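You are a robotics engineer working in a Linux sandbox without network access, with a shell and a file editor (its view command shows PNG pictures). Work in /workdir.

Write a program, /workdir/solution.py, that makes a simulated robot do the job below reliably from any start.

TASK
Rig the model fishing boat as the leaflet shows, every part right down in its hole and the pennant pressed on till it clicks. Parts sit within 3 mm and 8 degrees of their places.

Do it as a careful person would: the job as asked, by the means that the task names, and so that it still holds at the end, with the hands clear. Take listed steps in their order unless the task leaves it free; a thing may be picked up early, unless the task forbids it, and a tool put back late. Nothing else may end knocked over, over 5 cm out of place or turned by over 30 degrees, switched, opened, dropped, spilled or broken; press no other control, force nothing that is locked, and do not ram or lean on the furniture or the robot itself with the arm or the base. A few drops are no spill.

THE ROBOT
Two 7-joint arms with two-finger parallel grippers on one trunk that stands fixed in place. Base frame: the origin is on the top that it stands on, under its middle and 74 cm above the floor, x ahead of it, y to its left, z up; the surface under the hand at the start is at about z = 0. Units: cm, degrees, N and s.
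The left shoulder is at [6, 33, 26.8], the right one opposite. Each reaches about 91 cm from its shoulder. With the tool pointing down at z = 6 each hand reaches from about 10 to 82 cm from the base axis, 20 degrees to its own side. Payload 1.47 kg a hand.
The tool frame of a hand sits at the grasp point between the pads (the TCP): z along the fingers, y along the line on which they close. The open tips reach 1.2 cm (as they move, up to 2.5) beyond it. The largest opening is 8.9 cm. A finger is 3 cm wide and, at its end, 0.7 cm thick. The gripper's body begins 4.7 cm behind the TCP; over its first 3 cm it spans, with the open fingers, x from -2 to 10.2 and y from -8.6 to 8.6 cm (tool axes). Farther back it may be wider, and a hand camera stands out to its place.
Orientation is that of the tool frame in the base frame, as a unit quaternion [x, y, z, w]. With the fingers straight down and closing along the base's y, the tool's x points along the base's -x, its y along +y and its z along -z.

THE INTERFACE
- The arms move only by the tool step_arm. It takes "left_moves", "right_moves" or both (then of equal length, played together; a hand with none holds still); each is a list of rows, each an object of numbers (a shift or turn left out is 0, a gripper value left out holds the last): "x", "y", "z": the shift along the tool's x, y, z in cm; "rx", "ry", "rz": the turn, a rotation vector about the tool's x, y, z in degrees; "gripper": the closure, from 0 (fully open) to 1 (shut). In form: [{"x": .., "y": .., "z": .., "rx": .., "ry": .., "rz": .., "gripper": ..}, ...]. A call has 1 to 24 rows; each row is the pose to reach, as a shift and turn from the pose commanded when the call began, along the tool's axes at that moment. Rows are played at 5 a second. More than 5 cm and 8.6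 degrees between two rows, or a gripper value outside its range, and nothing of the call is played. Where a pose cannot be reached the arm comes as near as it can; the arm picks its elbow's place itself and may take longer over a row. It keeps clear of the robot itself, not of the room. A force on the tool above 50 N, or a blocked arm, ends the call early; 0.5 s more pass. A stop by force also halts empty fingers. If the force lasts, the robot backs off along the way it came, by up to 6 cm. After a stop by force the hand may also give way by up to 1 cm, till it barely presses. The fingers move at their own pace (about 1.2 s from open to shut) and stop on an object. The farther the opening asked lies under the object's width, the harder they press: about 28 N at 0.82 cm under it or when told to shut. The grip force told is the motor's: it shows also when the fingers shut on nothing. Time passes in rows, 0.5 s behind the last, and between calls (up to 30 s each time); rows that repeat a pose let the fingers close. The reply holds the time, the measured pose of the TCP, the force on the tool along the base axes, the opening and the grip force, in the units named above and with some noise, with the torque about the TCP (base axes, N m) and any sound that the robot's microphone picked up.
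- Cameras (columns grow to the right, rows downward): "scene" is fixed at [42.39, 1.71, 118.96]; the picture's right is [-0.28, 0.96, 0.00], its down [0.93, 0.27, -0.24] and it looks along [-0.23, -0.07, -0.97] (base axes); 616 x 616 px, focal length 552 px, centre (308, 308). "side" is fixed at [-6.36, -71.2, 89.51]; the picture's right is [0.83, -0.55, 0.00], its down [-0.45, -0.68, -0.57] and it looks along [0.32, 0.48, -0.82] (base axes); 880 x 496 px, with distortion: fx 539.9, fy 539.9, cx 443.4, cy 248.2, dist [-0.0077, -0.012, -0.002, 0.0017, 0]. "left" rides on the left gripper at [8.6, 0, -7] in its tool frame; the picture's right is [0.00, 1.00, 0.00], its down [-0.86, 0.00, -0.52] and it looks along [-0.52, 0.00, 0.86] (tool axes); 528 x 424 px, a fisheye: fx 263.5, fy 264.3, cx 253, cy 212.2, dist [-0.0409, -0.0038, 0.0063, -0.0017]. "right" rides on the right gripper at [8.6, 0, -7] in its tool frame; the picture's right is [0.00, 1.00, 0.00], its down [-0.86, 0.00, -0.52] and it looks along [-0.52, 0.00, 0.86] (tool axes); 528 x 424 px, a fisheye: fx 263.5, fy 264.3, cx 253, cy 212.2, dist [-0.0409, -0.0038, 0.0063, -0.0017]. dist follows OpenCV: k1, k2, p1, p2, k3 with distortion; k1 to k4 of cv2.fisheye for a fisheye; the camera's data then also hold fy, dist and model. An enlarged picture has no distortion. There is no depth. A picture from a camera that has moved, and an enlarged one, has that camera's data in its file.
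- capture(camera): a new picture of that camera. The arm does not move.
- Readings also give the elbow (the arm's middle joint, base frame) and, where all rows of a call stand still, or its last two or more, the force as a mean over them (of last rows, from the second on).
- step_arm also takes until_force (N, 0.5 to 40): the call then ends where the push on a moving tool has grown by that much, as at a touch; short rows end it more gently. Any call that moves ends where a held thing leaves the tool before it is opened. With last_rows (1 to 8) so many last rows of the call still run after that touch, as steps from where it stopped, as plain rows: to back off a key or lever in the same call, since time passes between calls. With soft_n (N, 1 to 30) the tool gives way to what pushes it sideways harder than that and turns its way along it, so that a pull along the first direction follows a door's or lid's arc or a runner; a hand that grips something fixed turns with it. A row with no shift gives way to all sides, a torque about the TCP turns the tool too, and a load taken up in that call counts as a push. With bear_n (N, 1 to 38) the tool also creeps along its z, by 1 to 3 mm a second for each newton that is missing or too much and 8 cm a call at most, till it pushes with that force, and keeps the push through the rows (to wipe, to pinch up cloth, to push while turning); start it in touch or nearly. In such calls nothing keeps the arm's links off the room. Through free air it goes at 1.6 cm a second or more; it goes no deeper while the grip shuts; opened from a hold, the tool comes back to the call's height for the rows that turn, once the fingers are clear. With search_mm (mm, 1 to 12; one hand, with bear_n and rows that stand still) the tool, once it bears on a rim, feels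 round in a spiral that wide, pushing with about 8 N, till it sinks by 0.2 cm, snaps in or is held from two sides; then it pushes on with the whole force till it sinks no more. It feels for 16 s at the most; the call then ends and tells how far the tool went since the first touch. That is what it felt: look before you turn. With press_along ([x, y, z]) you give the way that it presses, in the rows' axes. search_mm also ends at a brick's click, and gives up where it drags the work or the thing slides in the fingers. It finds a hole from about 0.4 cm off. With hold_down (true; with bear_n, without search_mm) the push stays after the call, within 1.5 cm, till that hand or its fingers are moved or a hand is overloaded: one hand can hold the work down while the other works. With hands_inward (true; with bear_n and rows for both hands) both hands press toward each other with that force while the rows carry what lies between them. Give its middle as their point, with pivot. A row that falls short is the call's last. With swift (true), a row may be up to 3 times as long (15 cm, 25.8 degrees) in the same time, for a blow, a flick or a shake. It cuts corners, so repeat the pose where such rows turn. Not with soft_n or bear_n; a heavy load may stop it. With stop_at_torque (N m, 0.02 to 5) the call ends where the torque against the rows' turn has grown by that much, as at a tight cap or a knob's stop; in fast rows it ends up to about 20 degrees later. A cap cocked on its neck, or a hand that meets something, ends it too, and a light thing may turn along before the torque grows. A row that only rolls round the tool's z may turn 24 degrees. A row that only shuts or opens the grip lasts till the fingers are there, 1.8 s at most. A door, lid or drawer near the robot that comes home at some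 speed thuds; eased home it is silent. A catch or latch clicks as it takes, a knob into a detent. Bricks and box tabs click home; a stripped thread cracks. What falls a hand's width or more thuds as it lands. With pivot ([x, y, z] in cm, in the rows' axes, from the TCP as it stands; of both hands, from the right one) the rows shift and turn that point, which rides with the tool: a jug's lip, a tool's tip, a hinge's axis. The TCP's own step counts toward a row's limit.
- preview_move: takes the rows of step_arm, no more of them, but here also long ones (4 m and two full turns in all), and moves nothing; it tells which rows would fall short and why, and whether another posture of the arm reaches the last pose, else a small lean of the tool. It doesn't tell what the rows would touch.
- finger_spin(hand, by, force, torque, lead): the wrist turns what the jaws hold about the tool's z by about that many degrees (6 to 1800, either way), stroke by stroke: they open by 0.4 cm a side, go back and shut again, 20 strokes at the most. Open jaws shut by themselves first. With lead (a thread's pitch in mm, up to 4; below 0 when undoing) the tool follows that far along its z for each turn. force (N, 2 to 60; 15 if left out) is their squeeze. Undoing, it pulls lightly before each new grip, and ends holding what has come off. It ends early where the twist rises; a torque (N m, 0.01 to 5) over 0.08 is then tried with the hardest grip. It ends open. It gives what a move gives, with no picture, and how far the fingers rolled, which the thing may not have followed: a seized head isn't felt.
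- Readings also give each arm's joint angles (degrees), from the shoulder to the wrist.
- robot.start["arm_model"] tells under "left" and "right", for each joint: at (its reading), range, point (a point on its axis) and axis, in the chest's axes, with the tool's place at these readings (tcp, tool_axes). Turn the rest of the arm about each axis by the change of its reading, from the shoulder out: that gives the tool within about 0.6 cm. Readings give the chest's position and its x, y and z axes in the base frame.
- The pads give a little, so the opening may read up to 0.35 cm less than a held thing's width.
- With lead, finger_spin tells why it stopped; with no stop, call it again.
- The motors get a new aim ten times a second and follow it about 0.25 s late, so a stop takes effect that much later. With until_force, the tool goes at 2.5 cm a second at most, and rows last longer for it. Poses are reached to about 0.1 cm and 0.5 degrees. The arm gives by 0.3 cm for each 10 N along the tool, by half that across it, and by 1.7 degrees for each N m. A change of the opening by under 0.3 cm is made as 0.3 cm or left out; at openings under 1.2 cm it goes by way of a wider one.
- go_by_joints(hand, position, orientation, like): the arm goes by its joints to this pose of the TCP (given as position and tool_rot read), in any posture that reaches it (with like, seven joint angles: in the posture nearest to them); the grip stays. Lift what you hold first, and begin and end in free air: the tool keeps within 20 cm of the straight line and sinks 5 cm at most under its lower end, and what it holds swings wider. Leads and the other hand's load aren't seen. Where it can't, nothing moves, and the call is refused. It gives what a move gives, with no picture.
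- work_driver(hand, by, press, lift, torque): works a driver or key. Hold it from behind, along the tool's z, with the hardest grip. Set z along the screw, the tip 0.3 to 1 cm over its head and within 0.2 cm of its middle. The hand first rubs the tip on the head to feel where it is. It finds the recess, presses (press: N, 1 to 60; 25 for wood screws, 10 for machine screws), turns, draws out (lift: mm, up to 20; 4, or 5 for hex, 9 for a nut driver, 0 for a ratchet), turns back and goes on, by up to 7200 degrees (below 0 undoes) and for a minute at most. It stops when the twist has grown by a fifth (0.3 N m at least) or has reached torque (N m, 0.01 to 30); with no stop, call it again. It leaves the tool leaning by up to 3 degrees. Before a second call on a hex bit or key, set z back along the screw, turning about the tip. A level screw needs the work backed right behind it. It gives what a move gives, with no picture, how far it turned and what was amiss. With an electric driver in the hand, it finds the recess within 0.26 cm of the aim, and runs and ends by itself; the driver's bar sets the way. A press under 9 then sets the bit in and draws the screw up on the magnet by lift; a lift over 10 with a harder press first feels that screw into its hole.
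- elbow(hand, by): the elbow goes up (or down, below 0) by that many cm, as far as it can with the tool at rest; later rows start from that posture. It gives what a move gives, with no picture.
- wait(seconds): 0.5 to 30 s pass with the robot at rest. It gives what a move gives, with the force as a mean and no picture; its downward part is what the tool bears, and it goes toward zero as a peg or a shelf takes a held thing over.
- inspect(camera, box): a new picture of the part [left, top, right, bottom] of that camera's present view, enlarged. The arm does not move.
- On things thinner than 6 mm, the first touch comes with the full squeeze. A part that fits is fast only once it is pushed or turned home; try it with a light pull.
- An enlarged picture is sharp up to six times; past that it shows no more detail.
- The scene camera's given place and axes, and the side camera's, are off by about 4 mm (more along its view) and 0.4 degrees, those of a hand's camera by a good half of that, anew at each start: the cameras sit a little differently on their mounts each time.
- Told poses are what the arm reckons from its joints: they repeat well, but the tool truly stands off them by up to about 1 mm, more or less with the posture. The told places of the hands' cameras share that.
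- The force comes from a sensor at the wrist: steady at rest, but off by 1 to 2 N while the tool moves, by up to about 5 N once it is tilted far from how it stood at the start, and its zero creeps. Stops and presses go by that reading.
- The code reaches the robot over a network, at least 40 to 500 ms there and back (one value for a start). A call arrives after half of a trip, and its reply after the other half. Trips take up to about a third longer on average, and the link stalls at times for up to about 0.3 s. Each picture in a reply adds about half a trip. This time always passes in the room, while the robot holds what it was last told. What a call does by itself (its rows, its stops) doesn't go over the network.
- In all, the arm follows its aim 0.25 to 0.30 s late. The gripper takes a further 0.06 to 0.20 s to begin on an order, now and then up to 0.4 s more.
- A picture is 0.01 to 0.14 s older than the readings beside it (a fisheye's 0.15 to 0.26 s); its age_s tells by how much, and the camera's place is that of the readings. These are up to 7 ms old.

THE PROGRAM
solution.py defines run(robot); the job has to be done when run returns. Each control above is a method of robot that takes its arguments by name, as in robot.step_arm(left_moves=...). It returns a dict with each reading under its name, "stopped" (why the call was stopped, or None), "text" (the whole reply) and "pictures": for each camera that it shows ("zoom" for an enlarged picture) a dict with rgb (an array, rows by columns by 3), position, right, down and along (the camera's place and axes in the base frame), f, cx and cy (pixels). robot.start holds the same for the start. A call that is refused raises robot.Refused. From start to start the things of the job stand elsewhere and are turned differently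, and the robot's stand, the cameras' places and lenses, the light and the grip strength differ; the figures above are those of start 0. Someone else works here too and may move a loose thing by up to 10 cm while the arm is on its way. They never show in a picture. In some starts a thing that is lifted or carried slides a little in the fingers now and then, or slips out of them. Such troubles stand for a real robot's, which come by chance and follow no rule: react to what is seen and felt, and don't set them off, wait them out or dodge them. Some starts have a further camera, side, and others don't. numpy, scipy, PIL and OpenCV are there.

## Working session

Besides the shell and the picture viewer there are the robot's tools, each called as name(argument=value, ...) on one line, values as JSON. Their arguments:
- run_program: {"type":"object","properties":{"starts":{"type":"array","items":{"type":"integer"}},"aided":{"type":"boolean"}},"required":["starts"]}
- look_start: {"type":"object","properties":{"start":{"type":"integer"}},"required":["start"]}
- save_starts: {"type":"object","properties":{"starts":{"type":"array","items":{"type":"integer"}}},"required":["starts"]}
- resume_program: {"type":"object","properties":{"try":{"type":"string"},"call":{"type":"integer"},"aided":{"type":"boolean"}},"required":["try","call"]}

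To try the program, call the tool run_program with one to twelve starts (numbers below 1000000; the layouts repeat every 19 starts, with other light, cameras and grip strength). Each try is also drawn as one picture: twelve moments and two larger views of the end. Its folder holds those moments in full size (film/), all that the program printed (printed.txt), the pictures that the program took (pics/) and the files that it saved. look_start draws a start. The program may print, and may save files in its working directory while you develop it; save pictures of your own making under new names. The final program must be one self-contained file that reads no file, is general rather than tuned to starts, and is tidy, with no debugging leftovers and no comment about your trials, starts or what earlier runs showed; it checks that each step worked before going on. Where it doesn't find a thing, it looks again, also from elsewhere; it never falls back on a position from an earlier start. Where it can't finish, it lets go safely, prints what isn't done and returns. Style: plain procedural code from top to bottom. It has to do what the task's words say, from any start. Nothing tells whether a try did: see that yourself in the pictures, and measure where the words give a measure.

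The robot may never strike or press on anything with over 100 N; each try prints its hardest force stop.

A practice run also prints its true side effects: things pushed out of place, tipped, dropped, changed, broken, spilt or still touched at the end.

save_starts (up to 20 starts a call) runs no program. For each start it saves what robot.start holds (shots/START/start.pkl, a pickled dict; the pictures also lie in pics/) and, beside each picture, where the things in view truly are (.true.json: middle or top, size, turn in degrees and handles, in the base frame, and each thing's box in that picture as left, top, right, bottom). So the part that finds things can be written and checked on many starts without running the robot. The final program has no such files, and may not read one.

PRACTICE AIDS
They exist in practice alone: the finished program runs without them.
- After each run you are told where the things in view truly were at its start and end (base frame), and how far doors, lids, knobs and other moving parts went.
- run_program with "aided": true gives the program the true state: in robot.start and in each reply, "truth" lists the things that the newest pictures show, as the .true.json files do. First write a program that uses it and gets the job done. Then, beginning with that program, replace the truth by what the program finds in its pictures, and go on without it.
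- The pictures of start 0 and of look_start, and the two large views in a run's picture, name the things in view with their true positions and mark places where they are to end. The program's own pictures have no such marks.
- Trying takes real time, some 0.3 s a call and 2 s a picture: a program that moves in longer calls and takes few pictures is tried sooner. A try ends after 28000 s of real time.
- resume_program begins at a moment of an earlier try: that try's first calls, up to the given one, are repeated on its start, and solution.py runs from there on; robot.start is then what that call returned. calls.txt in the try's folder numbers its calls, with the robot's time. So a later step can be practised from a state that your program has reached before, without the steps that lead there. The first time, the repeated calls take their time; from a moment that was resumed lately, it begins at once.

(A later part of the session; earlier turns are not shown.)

```bash
cd /workdir && cat src/e_vision.py
```

```text
# ---------------------------------------------------------------- matching shapes to pictures

EDGE_DIRECTIONS = 8
TINT = np.array([[1, -1, 0], [0, -1, 1], [1 / 3, 1 / 3, 1 / 3]], np.float32)
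# Mean and spread of log(red / green), log(blue / green) and log(brightness / that of the table).
COLOURS = {
    "table": ((-0.11, -0.23, 0.0), (0.045, 0.05, 0.25)), "green": ((-0.23, -0.36, -0.18), (0.08, 0.06, 0.25)),
    "wood": ((0.3, -0.46, 0.22), (0.055, 0.07, 0.18)), "brown": ((0.41, -0.48, 0.0), (0.07, 0.09, 0.22)),
    "dark": ((0.38, -0.34, -0.45), (0.07, 0.12, 0.32)), "black": ((0.08, -0.14, -0.7), (0.11, 0.11, 0.32)),
    "white": ((0.09, -0.15, 0.45), (0.08, 0.08, 0.28)), "red": ((0.72, -0.3, -0.25), (0.11, 0.12, 0.25)),
    "juice": ((0.68, -0.52, -0.6), (0.18, 0.16, 0.25)), "yellow": ((0.35, -0.85, -0.1), (0.1, 0.17, 0.3)),
    "blue": ((-0.05, 0.42, -0.15), (0.13, 0.2, 0.3))}


def read_picture(hand, shot):
    """Prepare an enlarged picture: its true camera pose, its edges and what stands in its way."""
    told = Rotation.from_matrix(np.column_stack([shot["right"], shot["down"], shot["along"]])).as_matrix()
    arm = now[hand]
    arm["tool"] = tool = pose(shot["position"], told) @ inverse(CAMERA)
    smooth = cv2.GaussianBlur(shot["rgb"].astype(np.float32), (0, 0), 1.0)
    slopes = np.array([cv2.Sobel(smooth, -1, 1, 0), cv2.Sobel(smooth, -1, 0, 1)]) / 8
    grain = np.percentile(np.sqrt((slopes[:, ::4, ::4] ** 2).sum((0, 3))), 35)
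    finger = pose((0, arm["width"] / 2, tip_reach(arm["width"])))
    gripper = {"finger 1": tool @ finger, "finger 2": tool @ pose(axes=turn(EZ, 180)) @ finger, "palm": tool}
    return dict(smooth=smooth, slopes=slopes, faint=max(1.5, 2.5 * grain), f=shot["f"],
                centre=np.array([shot["cx"], shot["cy"]]) - 0.5, size=np.array(smooth.shape[1::-1]),
                camera=tool @ arm["camera"], tool=tool, gripper=gripper, hand=hand, distances=[])


def snap(hand, points, least=3.0):
    """An enlarged picture from the hand's camera that shows these points, and at least that many cm."""
    lens = now["robot"].start["pictures"][hand]
    seen = apply(inverse(now[hand]["tool"] @ now[hand]["camera"]), np.atleast_2d(points))
    seen = np.vstack([seen, seen.mean(0) + box(least, least, 0)])
    matrix = np.array([[lens["f"], 0, lens["cx"]], [0, lens["fy"], lens["cy"]], [0, 0, 1]])
    flat = seen[None, :, :2] / seen[None, :, 2:].clip(1)
    pixels = cv2.fisheye.distortPoints(flat, matrix, np.array(lens["dist"]))[0].clip((70, 20), (440, 370))
    middle, half = (pixels.min(0) + pixels.max(0)) / 2, (np.ptp(pixels, axis=0) / 2 + 8).clip(36, 160)
    frame = np.r_[middle - half, middle + half].clip(0).astype(int).tolist()
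    time.sleep(0.25)    # pictures are older than the readings, so the arm must have stood still a while
    return read_picture(hand, now["robot"].inspect(camera=hand, box=frame)["pictures"]["zoom"])


def project(picture, points):
    seen = apply(inverse(picture["camera"]), points)
    return seen[..., :2] / seen[..., 2:].clip(0.5) * picture["f"] + picture["centre"]


def sight(picture, pixels):
    """The directions in which the camera sees these pixels."""
    flat = (pixels - picture["centre"]) / picture["f"]
    return flat @ picture["camera"][:3, :2].T + picture["camera"][:3, 2]


def in_frame(picture, pixels, border=4):
    return ((pixels > border) & (pixels < picture["size"] - 1 - border)).all(-1)


def screens(picture, *but):
    """The poses of all that is known to stand in the picture, but for the things named."""
    things = {**places, **picture["gripper"]}
    for hand in HANDS:
        if now[hand]["holds"]:
            tool = picture["tool"] if hand == picture["hand"] else now[hand]["tool"]
            things[now[hand]["holds"]] = tool @ now[hand]["hold"]
    return {name: T for name, T in things.items() if name not in but}


def first_hits(picture, things, targets):
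    """For the line of sight to each target: the share of it at which it meets a thing, and that colour."""
    eye = picture["camera"][:3, 3]
    rays = unit(targets - eye)
    shares, colours = np.full(len(targets), np.inf), np.full(len(targets), "table", "U8")
    for name, T in things.items():
        body, back = SHAPES[kind(name)], inverse(T)
        middle = apply(T, body["middle"]) - eye
        near = np.flatnonzero(middle @ middle - (rays @ middle) ** 2 < body["radius"] ** 2)
        if len(near):
            hits = ray_hits(body, apply(back, eye), apply(back, targets[near]))
            nearer = hits.min(1) < shares[near]
            shares[near[nearer]] = hits.min(1)[nearer]
            colours[near[nearer]] = body["colours"][hits.argmin(1)[nearer]]
    return shares, colours


def view_of(picture, name, *with_it):
    """The picture made ready for matching one thing against all else that is known."""
    return dict(picture, body=SHAPES[kind(name)], screens=screens(picture, name, *with_it))


def colour_gains(view):
    """For each colour, at half size: how much better it explains each pixel than the known things do."""
    if "gains" not in view:
        tints = np.log(view["smooth"][::2, ::2] + 8) @ TINT.T
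        rows, columns = np.mgrid[2:view["size"][1]:6, 2:view["size"][0]:6]
        ends = view["camera"][:3, 3] + 50 * sight(view, np.column_stack([columns.ravel(), rows.ravel()]))
        expected = first_hits(view, view["screens"], ends)[1].reshape(rows.shape)
        casts = np.vstack([tints[1::3, 1::3][expected == colour] - mean for colour, (mean, _) in COLOURS.items()])
        casts = np.vstack([casts[abs(casts[:, :2]).max(1) < 0.14], [(0, 0, 4.7)] * 50])
        tints -= np.median(casts, axis=0)
        odds = {colour: -0.25 * (((tints - np.float32(mean)) / np.float32(spread)) ** 2).sum(2)
                for colour, (mean, spread) in COLOURS.items()}
        best = np.max(list(odds.values()), axis=0).clip(-3)
        likeness = {colour: np.exp(odd - best) for colour, odd in odds.items()}
        explained = np.zeros_like(best)
        for colour in np.unique(expected):
            around = cv2.dilate(np.float32(expected == colour), np.ones((3, 3)))
            explained = np.maximum(explained, cv2.resize(around, best.shape[::-1]) * likeness.get(colour, 1))
        view["gains"] = {colour: like - explained for colour, like in likeness.items()}
    return view["gains"]


def edge_distances(view):
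    """For each direction of an edge's normal: the distance from each pixel to the nearest such edge."""
    if not view["distances"]:
        gx, gy = view["slopes"]
        edges = cv2.Canny(np.int16(gx * 16), np.int16(gy * 16), view["faint"] * 10, view["faint"] * 20,
                          L2gradient=True) > 0
        doubled = np.arctan2((2 * gx * gy).sum(2), (gx * gx - gy * gy).sum(2))
        for direction in np.arange(EDGE_DIRECTIONS) * 2 * np.pi / EDGE_DIRECTIONS:
            others = np.ones(edges.shape, np.uint8)
            others[edges] = np.cos(doubled[edges] - direction) < 0.76
            view["distances"].append(cv2.distanceTransform(others, cv2.DIST_L2, 3).clip(0, 1000))
    return view["distances"]


def direction_bins(vectors):
    return np.round(np.arctan2(vectors[:, 1], vectors[:, 0]) / np.pi * EDGE_DIRECTIONS).astype(int) % EDGE_DIRECTIONS


def outline(view, T, count=60):
    """Points of the body at which the picture should show an edge, the edge's normal there, and their solids.

    There are at most that many for each direction, so that short ends count beside long sides.
    """
    body, eye = view["body"], apply(inverse(T), view["camera"][:3, 3])
    ends = body["corners"][body["ends"]]
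    facing = np.einsum("ekj,ej->ek", body["normals"], eye - ends[:, 0])
    edges = np.flatnonzero((facing[:, 0] * facing[:, 1] < 0) & (body["colours"][body["owner"]] != "any"))
    lengths = np.linalg.norm(unit(ends[edges, 1] - eye) - unit(ends[edges, 0] - eye), axis=1) * view["f"]
    directions = direction_bins(np.diff(project(view, apply(T, ends[edges])), axis=1)[:, 0])
    stations = np.arange(0.5, lengths.sum(), 1.5)
    on = np.searchsorted(np.cumsum(lengths), stations)
    share = ((np.cumsum(lengths)[on] - stations) / lengths[on])[:, None]
    edges = edges[on]
    points = ends[edges, 0] * share + ends[edges, 1] * (1 - share)
    shown = in_frame(view, project(view, apply(T, points)))
    groups = [np.flatnonzero(shown & (directions[on] == direction)) for direction in range(EDGE_DIRECTIONS)]
    shown = np.concatenate([group[::len(group) // count + 1] for group in groups])
    points, edges = points[shown], edges[shown]
    outward = unit(np.cross(ends[edges, 1] - ends[edges, 0], points - eye))
    outward *= np.sign((outward * body["normals"][edges].sum(1)).sum(1))[:, None]
    pixel = outward * np.linalg.norm(points - eye, axis=1, keepdims=True) / view["f"]
    own = body["owner"][edges]
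    within, beside = ray_hits(body, eye, points - 0.6 * pixel), ray_hits(body, eye, points + 1.5 * pixel)
    keep = np.isfinite(within.min(1)) & (within.argmin(1) == own) & (beside.min(1) > 0.97)
    keep &= (beside.min(1) > 1.02) | (body["colours"][beside.argmin(1)] != body["colours"][own])
    hidden = first_hits(view, view["screens"], apply(T, np.vstack([points - 2 * pixel, points + 3 * pixel])))[0]
    keep &= hidden.reshape(2, -1).min(0) > 1 - 0.3 / np.linalg.norm(points - eye, axis=1)
    return points[keep], unit((outward[keep] @ T[:3, :3].T @ view["camera"][:3, :3])[:, :2]), own[keep]


def visible_dots(view, T, count=400):
    """Points of the body's surface that the picture should show, their colours and their shares of its view."""
    body, eye = view["body"], apply(inverse(T), view["camera"][:3, 3])
    dots, colours = body["dots"][:count], body["colours"][body["dot_owner"][:count]]
    facing = (body["dot_normals"][:count] * unit(eye - dots)).sum(1)
    keep = (facing > 0.15) & (colours != "any")
    keep[keep] = ray_hits(body, eye, dots[keep]).min(1) > 0.9999
    whole = facing[keep].sum()
    keep &= in_frame(view, project(view, apply(T, dots)))
    keep[keep] = first_hits(view, view["screens"], apply(T, dots[keep]))[0] > 0.99
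    return dots[keep], colours[keep], facing[keep] / max(whole, 1e-9)


def rate(view, T, poses, slack):
    """How well edges and colours in the view suit each of these poses near T, within the slack (cm)."""
    def values(image, points, shrink):
        pixels = project(view, points @ poses[:, :3, :3].transpose(0, 2, 1) + poses[:, None, :3, 3])
        return cv2.remap(image, np.float32(pixels / shrink), None, cv2.INTER_LINEAR, borderMode=cv2.BORDER_REPLICATE)

    scale = view["f"] / np.linalg.norm(apply(T, view["body"]["middle"]) - view["camera"][:3, 3])
    scores = np.zeros(len(poses))
    points, normals, _ = outline(view, T, 50)
    directions = direction_bins(normals)
    counts = np.bincount(directions, minlength=EDGE_DIRECTIONS)
    for direction in np.flatnonzero(counts):
        apart = values(edge_distances(view)[direction], points[directions == direction], 1)
        near = 1 / (1 + (apart / np.hypot(1.2, slack * scale)) ** 2)
        scores += near.mean(1) * counts[direction] ** 0.7 / ((counts ** 0.7).sum() + 5)
    dots, colours, shares = visible_dots(view, T)
    for colour in np.unique(colours):
        scores += 0.5 * values(colour_gains(view)[colour], dots[colours == colour], 2) @ shares[colours == colour]
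    return scores


def nearest_edges(picture, pixels, normals, reach):
    """Along each normal, the offset (pixels) to the likeliest edge and how clear that edge is."""
    offsets = np.arange(-reach - 1, reach + 2.0)
    grid = (pixels[:, None] + normals[:, None] * offsets[:, None]).astype(np.float32)
    gx, gy = (cv2.remap(slope, grid, None, cv2.INTER_LINEAR) for slope in picture["slopes"])
    nx, ny = normals.T[:, :, None, None]
    across, along = np.linalg.norm(gx * nx + gy * ny, axis=2), np.linalg.norm(gx * ny - gy * nx, axis=2)
    before, here, after = across[:, :-2], across[:, 1:-1], across[:, 2:]
    clear = ((here - 2 * along[:, 1:-1]).clip(0) / picture["faint"]) ** 2
    clear = clear / (clear + 1) * (here > before) * (here >= after)
    best = np.arange(len(pixels)), (clear * here ** 0.25 * np.exp(-(offsets[1:-1] / reach) ** 2)).argmax(1)
    fraction = (before - after)[best] / (2 * (before - 2 * here + after)[best] - 1e-9)
    return offsets[1:-1][best[1]] + fraction.clip(-1, 1), clear[best]


def refine(views, T, frame, play, change=np.zeros(6), reaches=(8, 5, 3, 2)):
    """Pull the outline onto the edges in all the views; each solid may seem a little thicker or thinner.

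    The play is the expected error of T along and about the frame's axes, the change a first guess at it.
    Gives the pose, and the share of the outline that then lies on an edge.
    """
    inner, solids = inverse(frame) @ T, np.eye(len(views[0]["body"]["solids"]))
    T, support = frame @ twist(change * play) @ inner, 0.0
    for reach in reaches:
        rows = []
        for view in views:
            points, normals, owners = outline(view, T)
            if len(points) < 10:
                continue
            points = apply(T, points)
            offsets, clear = nearest_edges(view, project(view, points), normals, reach)
            seen = apply(inverse(view["camera"]), points)
            scale = view["f"] / seen[:, 2:]
            pull = np.column_stack([normals, -(normals * seen[:, :2]).sum(1) / seen[:, 2]]) * scale
            pull = pull @ view["camera"][:3, :3].T @ frame[:3, :3]
            rates = np.hstack([pull, np.cross(apply(inverse(frame), points), pull)]) * play
            swells = solids[owners] * scale * 0.012
            rows.append(np.column_stack([offsets, clear, np.hypot(1.5, 0.03 * scale), rates, swells]))
        if not rows:
            return T, 0.0
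        rows = np.vstack(rows)
        (offsets, clear, noise), rates = rows[:, :3].T, rows[:, 3:]
        so_far, misses = np.r_[change, np.zeros(len(solids))], offsets
        for _ in range(5):
            weighted = rates.T * clear / noise ** 2 / (1 + (misses / np.maximum(reach / 3, noise / 2)) ** 2)
            update = np.linalg.solve(weighted @ rates + np.eye(len(so_far)), weighted @ offsets - so_far)
            misses = offsets - rates @ update
        change = change + update[:6]
        T = frame @ twist(change * play) @ inner
        support = np.mean(clear * (abs(misses) < noise))
    return T, support


def fit(views, T, frame, play):
    """The pose near T that suits the views best, and its support; frame and play as for refine."""
    chance, play = np.random.default_rng(0), np.asarray(play)
    inner = inverse(frame) @ T
    extent = max(play[:3].max(), play[3:].max() * views[0]["body"]["radius"])
    best = np.zeros((1, 6))
    for spread in (1.3, 0.4, 0.15, 0.05)[:2 + 2 * (extent > 0.25)]:
        changes = np.vstack([best, best[chance.integers(len(best), size=1200)] + spread * chance.normal(size=(1200, 6))])
        moves = np.tile(np.eye(4), (len(changes), 1, 1))
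        moves[:, :3, 3] = changes[:, :3] * play[:3]
        moves[:, :3, :3] = Rotation.from_rotvec(changes[:, 3:] * play[3:]).as_matrix()
        poses = frame @ moves @ inner
        scores = np.mean([rate(view, poses[0], poses, 0.25 * spread * extent) for view in views], axis=0)
        order = np.argsort(0.002 * (changes ** 2).sum(1) - scores)
        best = changes[order[:12]]
    results = [refine(views, T, frame, play, change) for change in (np.zeros(6), best[0])]
    return results[int(results[1][1] > results[0][1] + 0.01)]


def likely_spots(view):
    """Spots (strength, pixel) at which the colours of the view's thing gather unexplained."""
    body, gains = view["body"], colour_gains(view)
    blur = 0.07 * np.sqrt(body["area"]) * view["f"] / view["camera"][2, 3]
    colours, counts = np.unique(body["colours"][body["dot_owner"]], return_counts=True)
    shrink = max(1, int(blur / 2))
    heat = 0
    for colour, share in zip(colours, counts / counts.sum()):
        if colour != "any":
            gain = cv2.resize(gains[colour].clip(0), None, fx=1 / shrink, fy=1 / shrink, interpolation=cv2.INTER_AREA)
            inner, outer = (ndimage.gaussian_filter(gain, wide * blur / shrink, mode="constant") for wide in (1, 3))
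            telling = 0.1 if colour in ("white", "black") else 1
            heat = heat + np.sqrt(telling * share * (inner - outer).clip(0))
    rows, columns = np.nonzero(heat == ndimage.maximum_filter(heat, int(4 * blur / shrink) | 1).clip(0.05))
    return zip(heat[rows, columns], np.column_stack([columns, rows]) * 2 * shrink + shrink - 1)


def best_rests(view, name, pixel, level):
    """The best matches (score, pose) of the thing resting at that level about that pixel."""
    body, eye, ray = view["body"], view["camera"][:3, 3], sight(view, pixel)
    pitch = 0.12 + 0.05 * body["radius"]
    shifts = np.zeros((121, 4, 4))
    shifts[:, :2, 3] = np.mgrid[-5:6, -5:6].reshape(2, -1).T * pitch
    matches = []
    for rest in rest_poses(name):
        repeats = len(same_turns(name, 12)) if abs(rest[2, 2]) > 0.99 else 1
        for yaw in range(0, 360 // repeats, 12):
            T = pose(level * EZ, turn(EZ, yaw)) @ rest
            facing = (-body["dot_normals"][:400] @ T[:3, :3].T @ ray).clip(0)
            seen = apply(T, facing @ body["dots"][:400] / facing.sum())
            T = shifted(T, eye + ray * (seen[2] - eye[2]) / ray[2] - seen)
            scores = rate(view, T, T + shifts, pitch)
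            matches.append((scores.max(), T + shifts[scores.argmax()]))
    results = []
    for _, T in sorted(matches, key=lambda match: -match[0])[:5]:
        frame = pose(apply(T, body["middle"]))
        reach = int(np.clip(1.5 * pitch * view["f"] / eye[2], 3, 16))
        T = refine([view], T, frame, (pitch, pitch, 0.005, 0.0005, 0.0005, 0.15), reaches=(reach, reach, 3, 2))[0]
        results.append((rate(view, T, T[None], 0.05)[0], T))
    return results


def search(name, pictures, allowed, spots):
    """Matches (score, pose) of the thing at rest at the likeliest spots that are allowed, the best first."""
    seeds = []
    for picture in pictures:
        view, eye = view_of(picture, name), picture["camera"][:3, 3]
        for heat, pixel in likely_spots(view):
            ray = sight(view, pixel)
            on_table = eye - ray * eye[2] / min(ray[2], -1e-3)
            if allowed(on_table):
                seeds.append((heat, view, pixel, on_table))
    matches = []
    for _, view, pixel, on_table in sorted(seeds, key=lambda seed: -seed[0])[:spots]:
        matches += best_rests(view, name, pixel, 0.0)
        for top in TOPS if name in SEATS else ():
            if np.isfinite(first_hits(view, {top: places[top]}, on_table[None])[0][0]):
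                matches += best_rests(view, name, pixel, places[top][2, 3])
    apart, middle = [], SHAPES[kind(name)]["middle"]
    for score, T in sorted(matches, key=lambda match: -match[0]):
        if all(np.linalg.norm(apply(T, middle) - apply(known, middle)) > 4 for _, known in apart):
            apart.append((score, T))
    return apart
```

```bash
cd /workdir && cat src/f_finding.py src/g_planning.py
```

```text
# ---------------------------------------------------------------- finding things

SURE = 0.55    # the share of a thing's outline that must lie on edges for it to count as seen
OVERVIEWS = (32.0, 22.0, 42.0)    # how far ahead the cameras stand for each look over the whole table


def middle_of(name, T=None):
    return apply(places[name] if T is None else T, SHAPES[kind(name)]["middle"])


def corners_of(name, T=None):
    return apply(places[name] if T is None else T, SHAPES[kind(name)]["corners"])


def slot_of(name):
    rack, slot = SLOTS[name]
    return places[rack] @ slot


def seats_of(name, every=30):
    on, seat = SEATS[name]
    return [places[on] @ seat @ T for T in same_turns(name, every)]


def nearest_seat(name, T):
    return min(seats_of(name, 1), key=lambda seat: turn_angle(inverse(seat) @ T))


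def in_slot(name):
    return name in places and is_near(places[name], slot_of(name), 1.5, 12)


def is_home(name):
    return name in places and is_near(places[name], nearest_seat(name, places[name]), 0.3, 7)


def note_place(name, T):
    """Note a thing's new pose, and that of the parts that stand on it."""
    riders = now["seated"] if name == "hull" else [part for part in SLOTS if SLOTS[part][0] == name and in_slot(part)]
    for part in riders:
        places[part] = T @ inverse(places[name]) @ places[part]
    places[name] = T


def look_from(eyes, target, hands=HANDS):
    """Bring a hand's camera to the handiest of these points, facing the target; gives that hand."""
    room, choices = room_without(), []
    for hand in hands:
        postures = []
        for eye in eyes:
            along = unit(np.subtract(target, eye))
            across = unit(np.cross(along, EX))
            for roll in range(0, 360, 30):
                axes = np.column_stack([np.cross(across, along), across, along]) @ turn(EZ, roll) @ turn(EY, 16)
                postures.append(postures_for(hand, pose(eye - axes @ CAMERA[:3, 3], axes)))
        postures = np.vstack(postures)
        costs = strain(postures) + abs(postures - now[hand]["posture"]).mean(1) / 200
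        best = np.argsort(costs)[:300]
        if len(best):
            gaps = free_gaps(hand, postures[best], tool_balls(hand), room, standing_arm(OTHER[hand], PARKED))
            choices += [(costs[i], hand, postures[i]) for i in best[gaps > 3.5][:1]]
    if not choices:
        raise Trouble("no camera can be brought there")
    _, hand, posture = min(choices, key=lambda choice: choice[0])
    go(hand, posture)
    return hand


def calibrate(hand):
    """Find how the hand's camera truly sits from where it shows the fingers."""
    views = []
    for width, sides in ((2.0, (0,)), (WIDEST, (-5, 5))):
        set_opening(hand, width)
        for side in sides:
            picture = snap(hand, apply(now[hand]["tool"], (0.3, side, tip_reach(width) - 1.8)), 4.4)
            solids = [(colour, apply(inverse(picture["tool"]) @ T, points))
                      for name, T in picture["gripper"].items() for colour, points in SHAPES[kind(name)]["solids"]]
            views.append(dict(picture, camera=CAMERA, body=shape(*solids), screens={}))
    play = (0.25, 0.25, 0.5, 0.004, 0.004, 0.004)
    results = [refine(views, np.eye(4), CAMERA, play, np.r_[0, 0, depth, 0, 0, 0], (60, 40, 25, 15, 8, 5, 3))
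               for depth in (-1.5, 0, 1.5)]
    T, support = max(results, key=lambda result: result[1])
    if support > SURE:
        now[hand]["camera"] = inverse(T) @ CAMERA


def overview(ahead):
    """Pictures from above along the whole work area."""
    pictures = []
    for hand, sides in (("right", (-15, -45)), ("left", (45, 15, 75))):
        for side in sides:
            look_from([np.array([ahead, side, 55.0])], (32, side, 0), [hand])
            if now[hand]["camera"] is CAMERA and not now[hand]["holds"]:
                calibrate(hand)
            pictures.append(snap(hand, (32, side, 0), 57))
    return pictures


def find_leaflet(pictures):
    """The pose of the front edge of the large white board that stands behind the hull, or None."""
    grid = np.mgrid[30:80:0.5, -80:110:0.5, 0:1].transpose(1, 2, 3, 0)[:, :, 0]
    whiteness = np.full(grid.shape[:2], np.nan)
    for picture in pictures:
        white = cv2.morphologyEx(colour_gains(view_of(picture, "leaflet"))["white"], cv2.MORPH_CLOSE, np.ones((9, 9)))
        seen = cv2.remap(white, np.float32(project(picture, grid) / 2), None, cv2.INTER_NEAREST, borderValue=np.nan)
        whiteness = np.fmin(whiteness, seen)
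    labels, count = ndimage.label(ndimage.binary_opening(whiteness > 0.3, iterations=2))
    results, views = [], [view_of(picture, "leaflet") for picture in pictures]
    for label in range(1, count + 1):
        points = grid[labels == label]
        rim = points[ConvexHull(points[:, :2]).vertices]
        for a, b in zip(rim, np.roll(rim, 1, axis=0)):
            if b[1] - a[1] > max(8, abs(b[0] - a[0])):
                edge = pose(a, np.column_stack([np.cross(unit(b - a), EZ), unit(b - a), EZ]))
                local = apply(inverse(edge), points)
                front = local[local[:, 0] < 2, 1]
                if 34 < np.ptp(front) < 50:
                    edge = edge @ pose((0, (front.min() + front.max()) / 2, 0))
                    results.append(refine(views, edge, edge, (1, 2, 0.01, 0.001, 0.001, 0.05), reaches=(14, 8, 4, 3)))
    boards = [T for T, support in results if support > 0.3]
    return min(boards, key=lambda T: abs(T[1, 3] - places["hull"][1, 3]), default=None)


def on_table(point):
    return 0 < point[0] < 62


def in_work_area(point):
    """Whether a loose part may lie there: this side of the bottles and not behind the leaflet."""
    if "leaflet" in places:
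        behind, aside, _ = apply(inverse(places["leaflet"]), point)
        if behind > 3 and abs(aside) < 21:
            return False
    return -5 < point[0] < 75 and ("clutter" not in places or point[1] > places["clutter"][1, 3] - 8)


def match_at(name, pictures, T):
    """How well the thing suits the best of the pictures at about that pose."""
    poses = np.array([shifted(T, shift) for shift in np.mgrid[-0.3:0.31:0.3, -0.3:0.31:0.3, 0:1].reshape(3, -1).T])
    return max((rate(view_of(picture, name), T, poses, 0.15).max() for picture in pictures
                if in_frame(picture, project(picture, middle_of(name, T)))), default=0)


def find_top(name, pictures):
    """Find the hull or a rack, near where it stood if that is known; tells whether it is there."""
    old = places.get(name)
    matches = search(name, pictures, on_table, 12)
    if old is not None:
        matches = [(score + 0.25, T) for score, T in matches if is_near(T, old, 14, 181)]
    if not matches or matches[0][0] < 1:
        return False
    T = matches[0][1]
    twins = [T, T @ pose(axes=turn(EZ, 180))]
    if old is not None:
        T = min(twins, key=lambda twin: turn_angle(inverse(old) @ twin))
    elif name == "sail_rack":
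        T = max(twins, key=lambda twin: sum(match_at(part, pictures, twin @ slot)
                                            for part, (rack, slot) in SLOTS.items() if rack == name))
    note_place(name, T)
    return True


def take_stock():
    """Note where everything on the table stands."""
    places.update({"post": pose(), **{"foot " + hand: pose(now[hand]["shoulder"] * (1, 1, 0)) for hand in HANDS}})
    for ahead in OVERVIEWS:
        pictures = overview(ahead)
        if all(name in places or find_top(name, pictures) for name in TOPS):
            break
    else:
        raise Trouble("the hull or a rack is nowhere to be seen")
    places.update({name: slot_of(name) for name in SLOTS if name not in FITTINGS})
    leaflet = find_leaflet(pictures)
    if leaflet is not None:
        places["leaflet"] = leaflet
    bottles = [T for score, T in search("bottle", pictures, on_table, 14) if score > 0.72]
    places.update({f"bottle {number}": T for number, T in enumerate(bottles)})
    if bottles:
        places["clutter"] = pose(np.median(bottles, axis=0)[:3, 3])
    for name in FITTINGS:
        matches = [(match_at(name, pictures, slot_of(name)), slot_of(name))]
        places[name] = max(matches + search(name, pictures, in_work_area, 4), key=lambda match: match[0])[1]
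    now["floor"] = 0.0


def open_views(name, target, distance):
    """Points at that distance from which a thing at the target is in plain sight, slantwise from above."""
    others = {other: T for other, T in places.items() if other != name}
    eyes = target + distance * lathe([(0.4, 0.92)], sides=8)
    marks = target + box(3, 3, (0, 1))
    hidden = np.array([np.mean(first_hits(dict(camera=pose(eye)), others, marks)[0] < 0.98) for eye in eyes])
    return eyes[hidden <= np.sort(hidden)[2]]


def closer_match(hand, name, T, resting):
    """The match (score, pose) of a part in a close-up: at rest about T, or else standing in a hole at T."""
    middle = middle_of(name, T)
    view = view_of(snap(hand, middle, 2.6 * SHAPES[kind(name)]["radius"]), name)
    if resting:
        level = min((0, *(places[top][2, 3] for top in TOPS)), key=lambda z: abs(z - corners_of(name, T)[:, 2].min()))
        score, T = max(best_rests(view, name, project(view, middle), level), key=lambda match: match[0])
        leaning = fit([view], T, pose(middle_of(name, T)), (0.2, 0.2, 0.2, 0.1, 0.1, 0.05))[0]
        return max((score, T), (rate(view, leaning, leaning[None], 0.05)[0] - 0.05, leaning), key=lambda match: match[0])
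    T = fit([view], T, T, (0.15, 0.15, 0.03, 0.02, 0.02, 0.05))[0]
    return rate(view, T, T[None], 0.05)[0] + 0.15, T


def confirm(name, target):
    """Look closely for a part about the target; tells whether it is there."""
    radius = SHAPES[kind(name)]["radius"]
    hand = look_from(open_views(name, target, 30 + radius), target)
    picture = snap(hand, target, 26 + 2 * radius)
    matches = [closer_match(hand, name, T, True) for score, T in search(name, [picture], in_work_area, 3) if score > 0.5]
    matches += [closer_match(hand, name, T, False) for T in (slot_of(name), seats_of(name)[0])
                if np.hypot(*(middle_of(name, T) - target)[:2]) < 5]
    score, T = max(matches, key=lambda match: match[0], default=(0, None))
    if score > 0.85:
        places[name] = T
    return score > 0.85


def locate(name):
    """Find a thing anew: first where it was seen last, then all over the table."""
    loose = name in SEATS and name not in now["seated"]
    if loose:
        places.pop(name, None)
        below = np.array([middle_of(name, now["lost"][name]) * (1, 1, 0)])
        share = first_hits(dict(camera=pose(below[0] + 10 * EZ)), {top: places[top] for top in TOPS}, below)[0][0]
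        if confirm(name, below[0] + (12 - 10 * min(share, 1)) * EZ):
            return
    for ahead in OVERVIEWS:
        pictures = overview(ahead)
        found = [find_top(top, pictures) for top in TOPS]
        if not loose and found[0]:
            return
        if loose:
            matches = [(match_at(name, pictures, T), T) for T in (slot_of(name), seats_of(name)[0])]
            matches += search(name, pictures, in_work_area, 8)
            if any(confirm(name, middle_of(name, T)) for _, T in sorted(matches, key=lambda match: -match[0])[:3]):
                return
    raise Trouble(f"the {name} is nowhere to be seen")


# ---------------------------------------------------------------- choosing grips

# How far the tips pass the grip point, and how far that point lies off the middle of the pads.
BITES = np.array([(depth, aside) for depth in (1.7, 1.1, 0.75, 0.45, 0.25) for aside in (0, -0.5, 0.5, -1, 1)])
BITE_COSTS = 0.35 / BITES[:, 0] + 0.5 * BITES[:, 1] ** 2 - 0.2
RELEASE = 0.9    # how much wider than the part the fingers open to let go


def hand_gaps(room, poses, balls, enough):
    """For each pose of the tool, the least gap between these balls of it and the room."""
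    centres = balls[:, :3] @ poses[:, :3, :3].transpose(0, 2, 1) + poses[:, None, :3, 3]
    return room_gaps(room, centres, balls[:, 3], enough)


@functools.cache
def room_of(name):
    """The part alone, as something to keep off."""
    return dict(tree=cKDTree(SHAPES[kind(name)]["crust"]), floor=-np.inf)


def grip_families(name):
    """Each way (cost, point, axes, width) to turn the tool for a grip, in the part's frame."""
    for point, headings, width, cost in GRIPS[kind(name)]:
        for angle in headings:
            for lean in range(-165, 181, 15):
                yield cost, point, turn(EZ, angle - 90) @ turn(EY, 180 + lean), width


def bite_poses(point, axes, width):
    return np.array([pose(point + axes @ (aside, 0, depth - tip_reach(width)), axes) for depth, aside in BITES])


def lean_cost(axes, steepest):
    """How unwelcome it is to lean the tool so; the camera may look down at most that far from upright."""
    lean = np.degrees(np.arccos(np.clip(-axes[2, 2], -1, 1)))
    slant = np.degrees(np.arccos(np.clip(axes[2] @ (0.6, 0, -0.8), -1, 1)))
    return np.inf if lean > 95 or slant > steepest else (lean / 65) ** 2 + 0.5 * (slant / steepest) ** 2


def leg(T, direction, gaps_at, wanted):
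    """Tool poses from T in that direction, until gaps_at tells of the gap wanted or of the best there is."""
    poses = np.array([shifted(T, direction * distance) for distance in np.arange(1.5, 26, 1.5)])
    gaps = gaps_at(poses)
    return poses[:max(3, 1 + np.argmax(gaps >= min(wanted, gaps.max())))]


def station(hand, name, T, hold, opening, room):
    """How the arm stands with the part at T, backs off empty and rises loaded; None if it cannot."""
    tool = T @ inverse(hold)
    rough, other_arm = rough_hand(opening), standing_arm(OTHER[hand], PARKED)

    def arm_costs(postures):
        centres, radii = arm_balls(hand, postures, rough)
        links = slice(FOREARM.start, len(LINK_BALLS))
        gaps = np.minimum(room_gaps(room, centres[:, links], radii[links]), robot_gaps(hand, centres, radii, other_arm))
        return np.where(gaps > 1.2, strain(postures) + 0.1 * (4.5 - gaps).clip(0) ** 2, np.inf)

    postures = postures_for(hand, tool)
    costs = arm_costs(postures) if len(postures) else np.array([np.inf])
    if np.isinf(costs.min()):
        return None
    back = leg(tool, -tool[:3, 2], lambda poses: np.minimum(
        hand_gaps(room, poses, rough, 2.5), hand_gaps(room_of(name), inverse(T) @ poses, rough, 2.5)), 2.5)
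    up = leg(tool, EZ, lambda poses: hand_gaps(room, poses, np.vstack([rough, load_balls(name, hold)]), 4), 4)
    if hand_gaps(room, np.vstack([back, up]), fine_hand(opening), 0.3).min() < 0.1:
        return None
    for choice in np.argsort(costs)[:min(8, np.isfinite(costs).sum())]:
        ways = follow(hand, postures[choice], back), follow(hand, postures[choice], up)
        if ways[0] is not None and ways[1] is not None:
            cost = max(costs[choice], arm_costs(np.vstack(ways)).max())
            if np.isfinite(cost):
                return dict(cost=cost, part=T, hold=hold, back=ways[0][-1], up=ways[1][-1])
    return None


def plan_carry(name, start, goals, tolls=0.0, patience=25):
    """The best hand, grip and postures that take the part from the start to one of the goals, or None."""
    room = room_without(name)
    families = list(grip_families(name))
    ends = [start, *goals]
    leans = np.array([[lean_cost(T[:3, :3] @ axes, 55 if end else 72) for end, T in enumerate(ends)]
                      for _, _, axes, _ in families])
    floors = np.array([family[0] for family in families])[:, None] + leans[:, :1] + leans[:, 1:] + tolls

    @functools.cache
    def bite_costs(family, end, slack):
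        _, point, axes, width = families[family]
        poses = bite_poses(point, axes, width)
        if end is None:
            gaps = [hand_gaps(room_of(name), poses, fine_hand(width + extra), 0.1) for extra in (0, slack)]
            return np.where(np.min(gaps, axis=0) > -0.08, BITE_COSTS + 0.6 / slack - 0.3, np.inf)
        gaps = hand_gaps(room, ends[end] @ poses, fine_hand(width + slack), 0.35)
        return np.where(gaps > 0.08, 20 * (0.35 - gaps) ** 2, np.inf)

    @functools.cache
    def stand(hand, family, bite, end, slack):
        _, point, axes, width = families[family]
        return station(hand, name, ends[end], inverse(bite_poses(point, axes, width)[bite]), width + slack, room)

    best = dict(cost=np.inf)
    for family, goal in zip(*np.unravel_index(np.argsort(floors, axis=None), floors.shape)):
        if floors[family, goal] + 0.5 >= best["cost"] or patience <= 0:
            break
        slacks = (1.8, 0.9)
        costs = np.array([bite_costs(family, None, slack) + bite_costs(family, 0, slack) for slack in slacks])
        if np.isfinite(costs.min()):
            costs += floors[family, goal] + bite_costs(family, goal + 1, RELEASE)
        if costs.min() + 0.3 >= best["cost"]:
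            continue
        wide, bite = np.unravel_index(costs.argmin(), costs.shape)
        patience -= np.isfinite(best["cost"])
        for hand in HANDS:
            pick = stand(hand, family, bite, 0, slacks[wide])
            put = pick and stand(hand, family, bite, goal + 1, RELEASE)
            if put and costs.min() + pick["cost"] + put["cost"] < best["cost"]:
                best = dict(cost=costs.min() + pick["cost"] + put["cost"], hand=hand, pick=pick, put=put,
                            width=families[family][3], slack=slacks[wide])
    return best if np.isfinite(best["cost"]) else None


def resting_places(name, rests):
    """Poses of the part in these ways of resting, turned every way, on the freest spots of the table."""
    crusts = np.vstack([apply(T, SHAPES[kind(other)]["crust"]) for other, T in places.items() if other != name])
    spots = np.mgrid[22:56:2, -50:60:2].reshape(2, -1).T
    merits = cKDTree(crusts[:, :2]).query(spots)[0].clip(0, 12) - 0.04 * np.linalg.norm(spots - (38, 0), axis=1)
    poses = []
    for _ in range(2):
        best = spots[merits.argmax()]
        merits[np.linalg.norm(spots - best, axis=1) < 15] = -np.inf
        for rest in rests:
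            repeats = len(same_turns(name, 45)) if abs(rest[2, 2]) > 0.99 and kind(name) not in ROUND else 1
            poses += [pose(np.r_[best, 0], turn(EZ, yaw)) @ rest for yaw in range(0, 360 // repeats, 45 // repeats)
                      if rest[2, 2] > -0.5]
    return poses


def plan_way(name):
    """The carry to the part's seat or, where that is awkward, to a better place on the table."""
    seats = seats_of(name)
    plan = plan_carry(name, places[name], seats)
    if plan and plan["cost"] < 5:
        return plan
    stops, tolls = resting_places(name, rest_poses(name)), [0] * len(seats)
    for T in stops:
        onward = plan_carry(name, T, seats, patience=2)
        tolls.append(1 + onward["cost"] if onward else 15 - 3 * T[2, 2])
    plan = plan_carry(name, places[name], seats + stops, np.array(tolls), 60)
    if not plan:
        raise Trouble(f"no grip reaches the {name}")
    return plan


def best_station(hand, goals):
    """The best way to bring the part, as it is held now, to one of the goals, or None."""
    arm, room = now[hand], room_without()
    opening = arm["width"] + RELEASE
    tools = np.array(goals) @ inverse(arm["hold"])
    best, least = None, np.inf
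    for T, tool, gap in zip(goals, tools, hand_gaps(room, tools, fine_hand(opening), 0.3)):
        lean = lean_cost(tool[:3, :3], 75)
        put = gap > 0.05 and lean < least and station(hand, arm["holds"], T, arm["hold"], opening, room)
        if put and lean + put["cost"] < least:
            best, least = put, lean + put["cost"]
    return best


def plan_anew(hand):
    """Where to take a part that has slid: into its seat, far enough in to drop home, or onto the table."""
    name, axes = now[hand]["holds"], held_pose(hand)[:3, :3]
    corners = corners_of(name, pose(axes=axes))
    as_held = pose(-np.r_[corners.mean(0)[:2], corners[:, 2].min()], axes)
    for goals in (seats_of(name), [shifted(T, 0.4 * EZ) for T in seats_of(name)],
                  resting_places(name, rest_poses(name)), resting_places(name, [as_held, shifted(as_held, EZ)])):
        put = goals and best_station(hand, goals)
        if put:
            return put
    raise Trouble(f"the {name} cannot be put anywhere as it is held")


def plan_press(name):
    """The hand and its postures for pressing on top of a part with shut fingers."""
    room, top = room_without(name), SHAPES[name]["corners"][:, 2].max()
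    choices = []
    for lean in (0, -15, 15):
        for hand in HANDS:
            for yaw in range(0, 360, 30):
                tips = pose(top * EZ, turn(EZ, yaw) @ turn(EY, 180 + lean))
                put = station(hand, name, places[name], inverse(tips @ pose(-tip_reach(0) * EZ)), 0, room)
                if put:
                    choices.append((put["cost"] + abs(put["back"] - now[hand]["posture"]).mean() / 30, hand, put))
        if choices:
            return min(choices, key=lambda choice: choice[0])[1:]
    raise Trouble(f"no hand reaches the top of the {name}")
```

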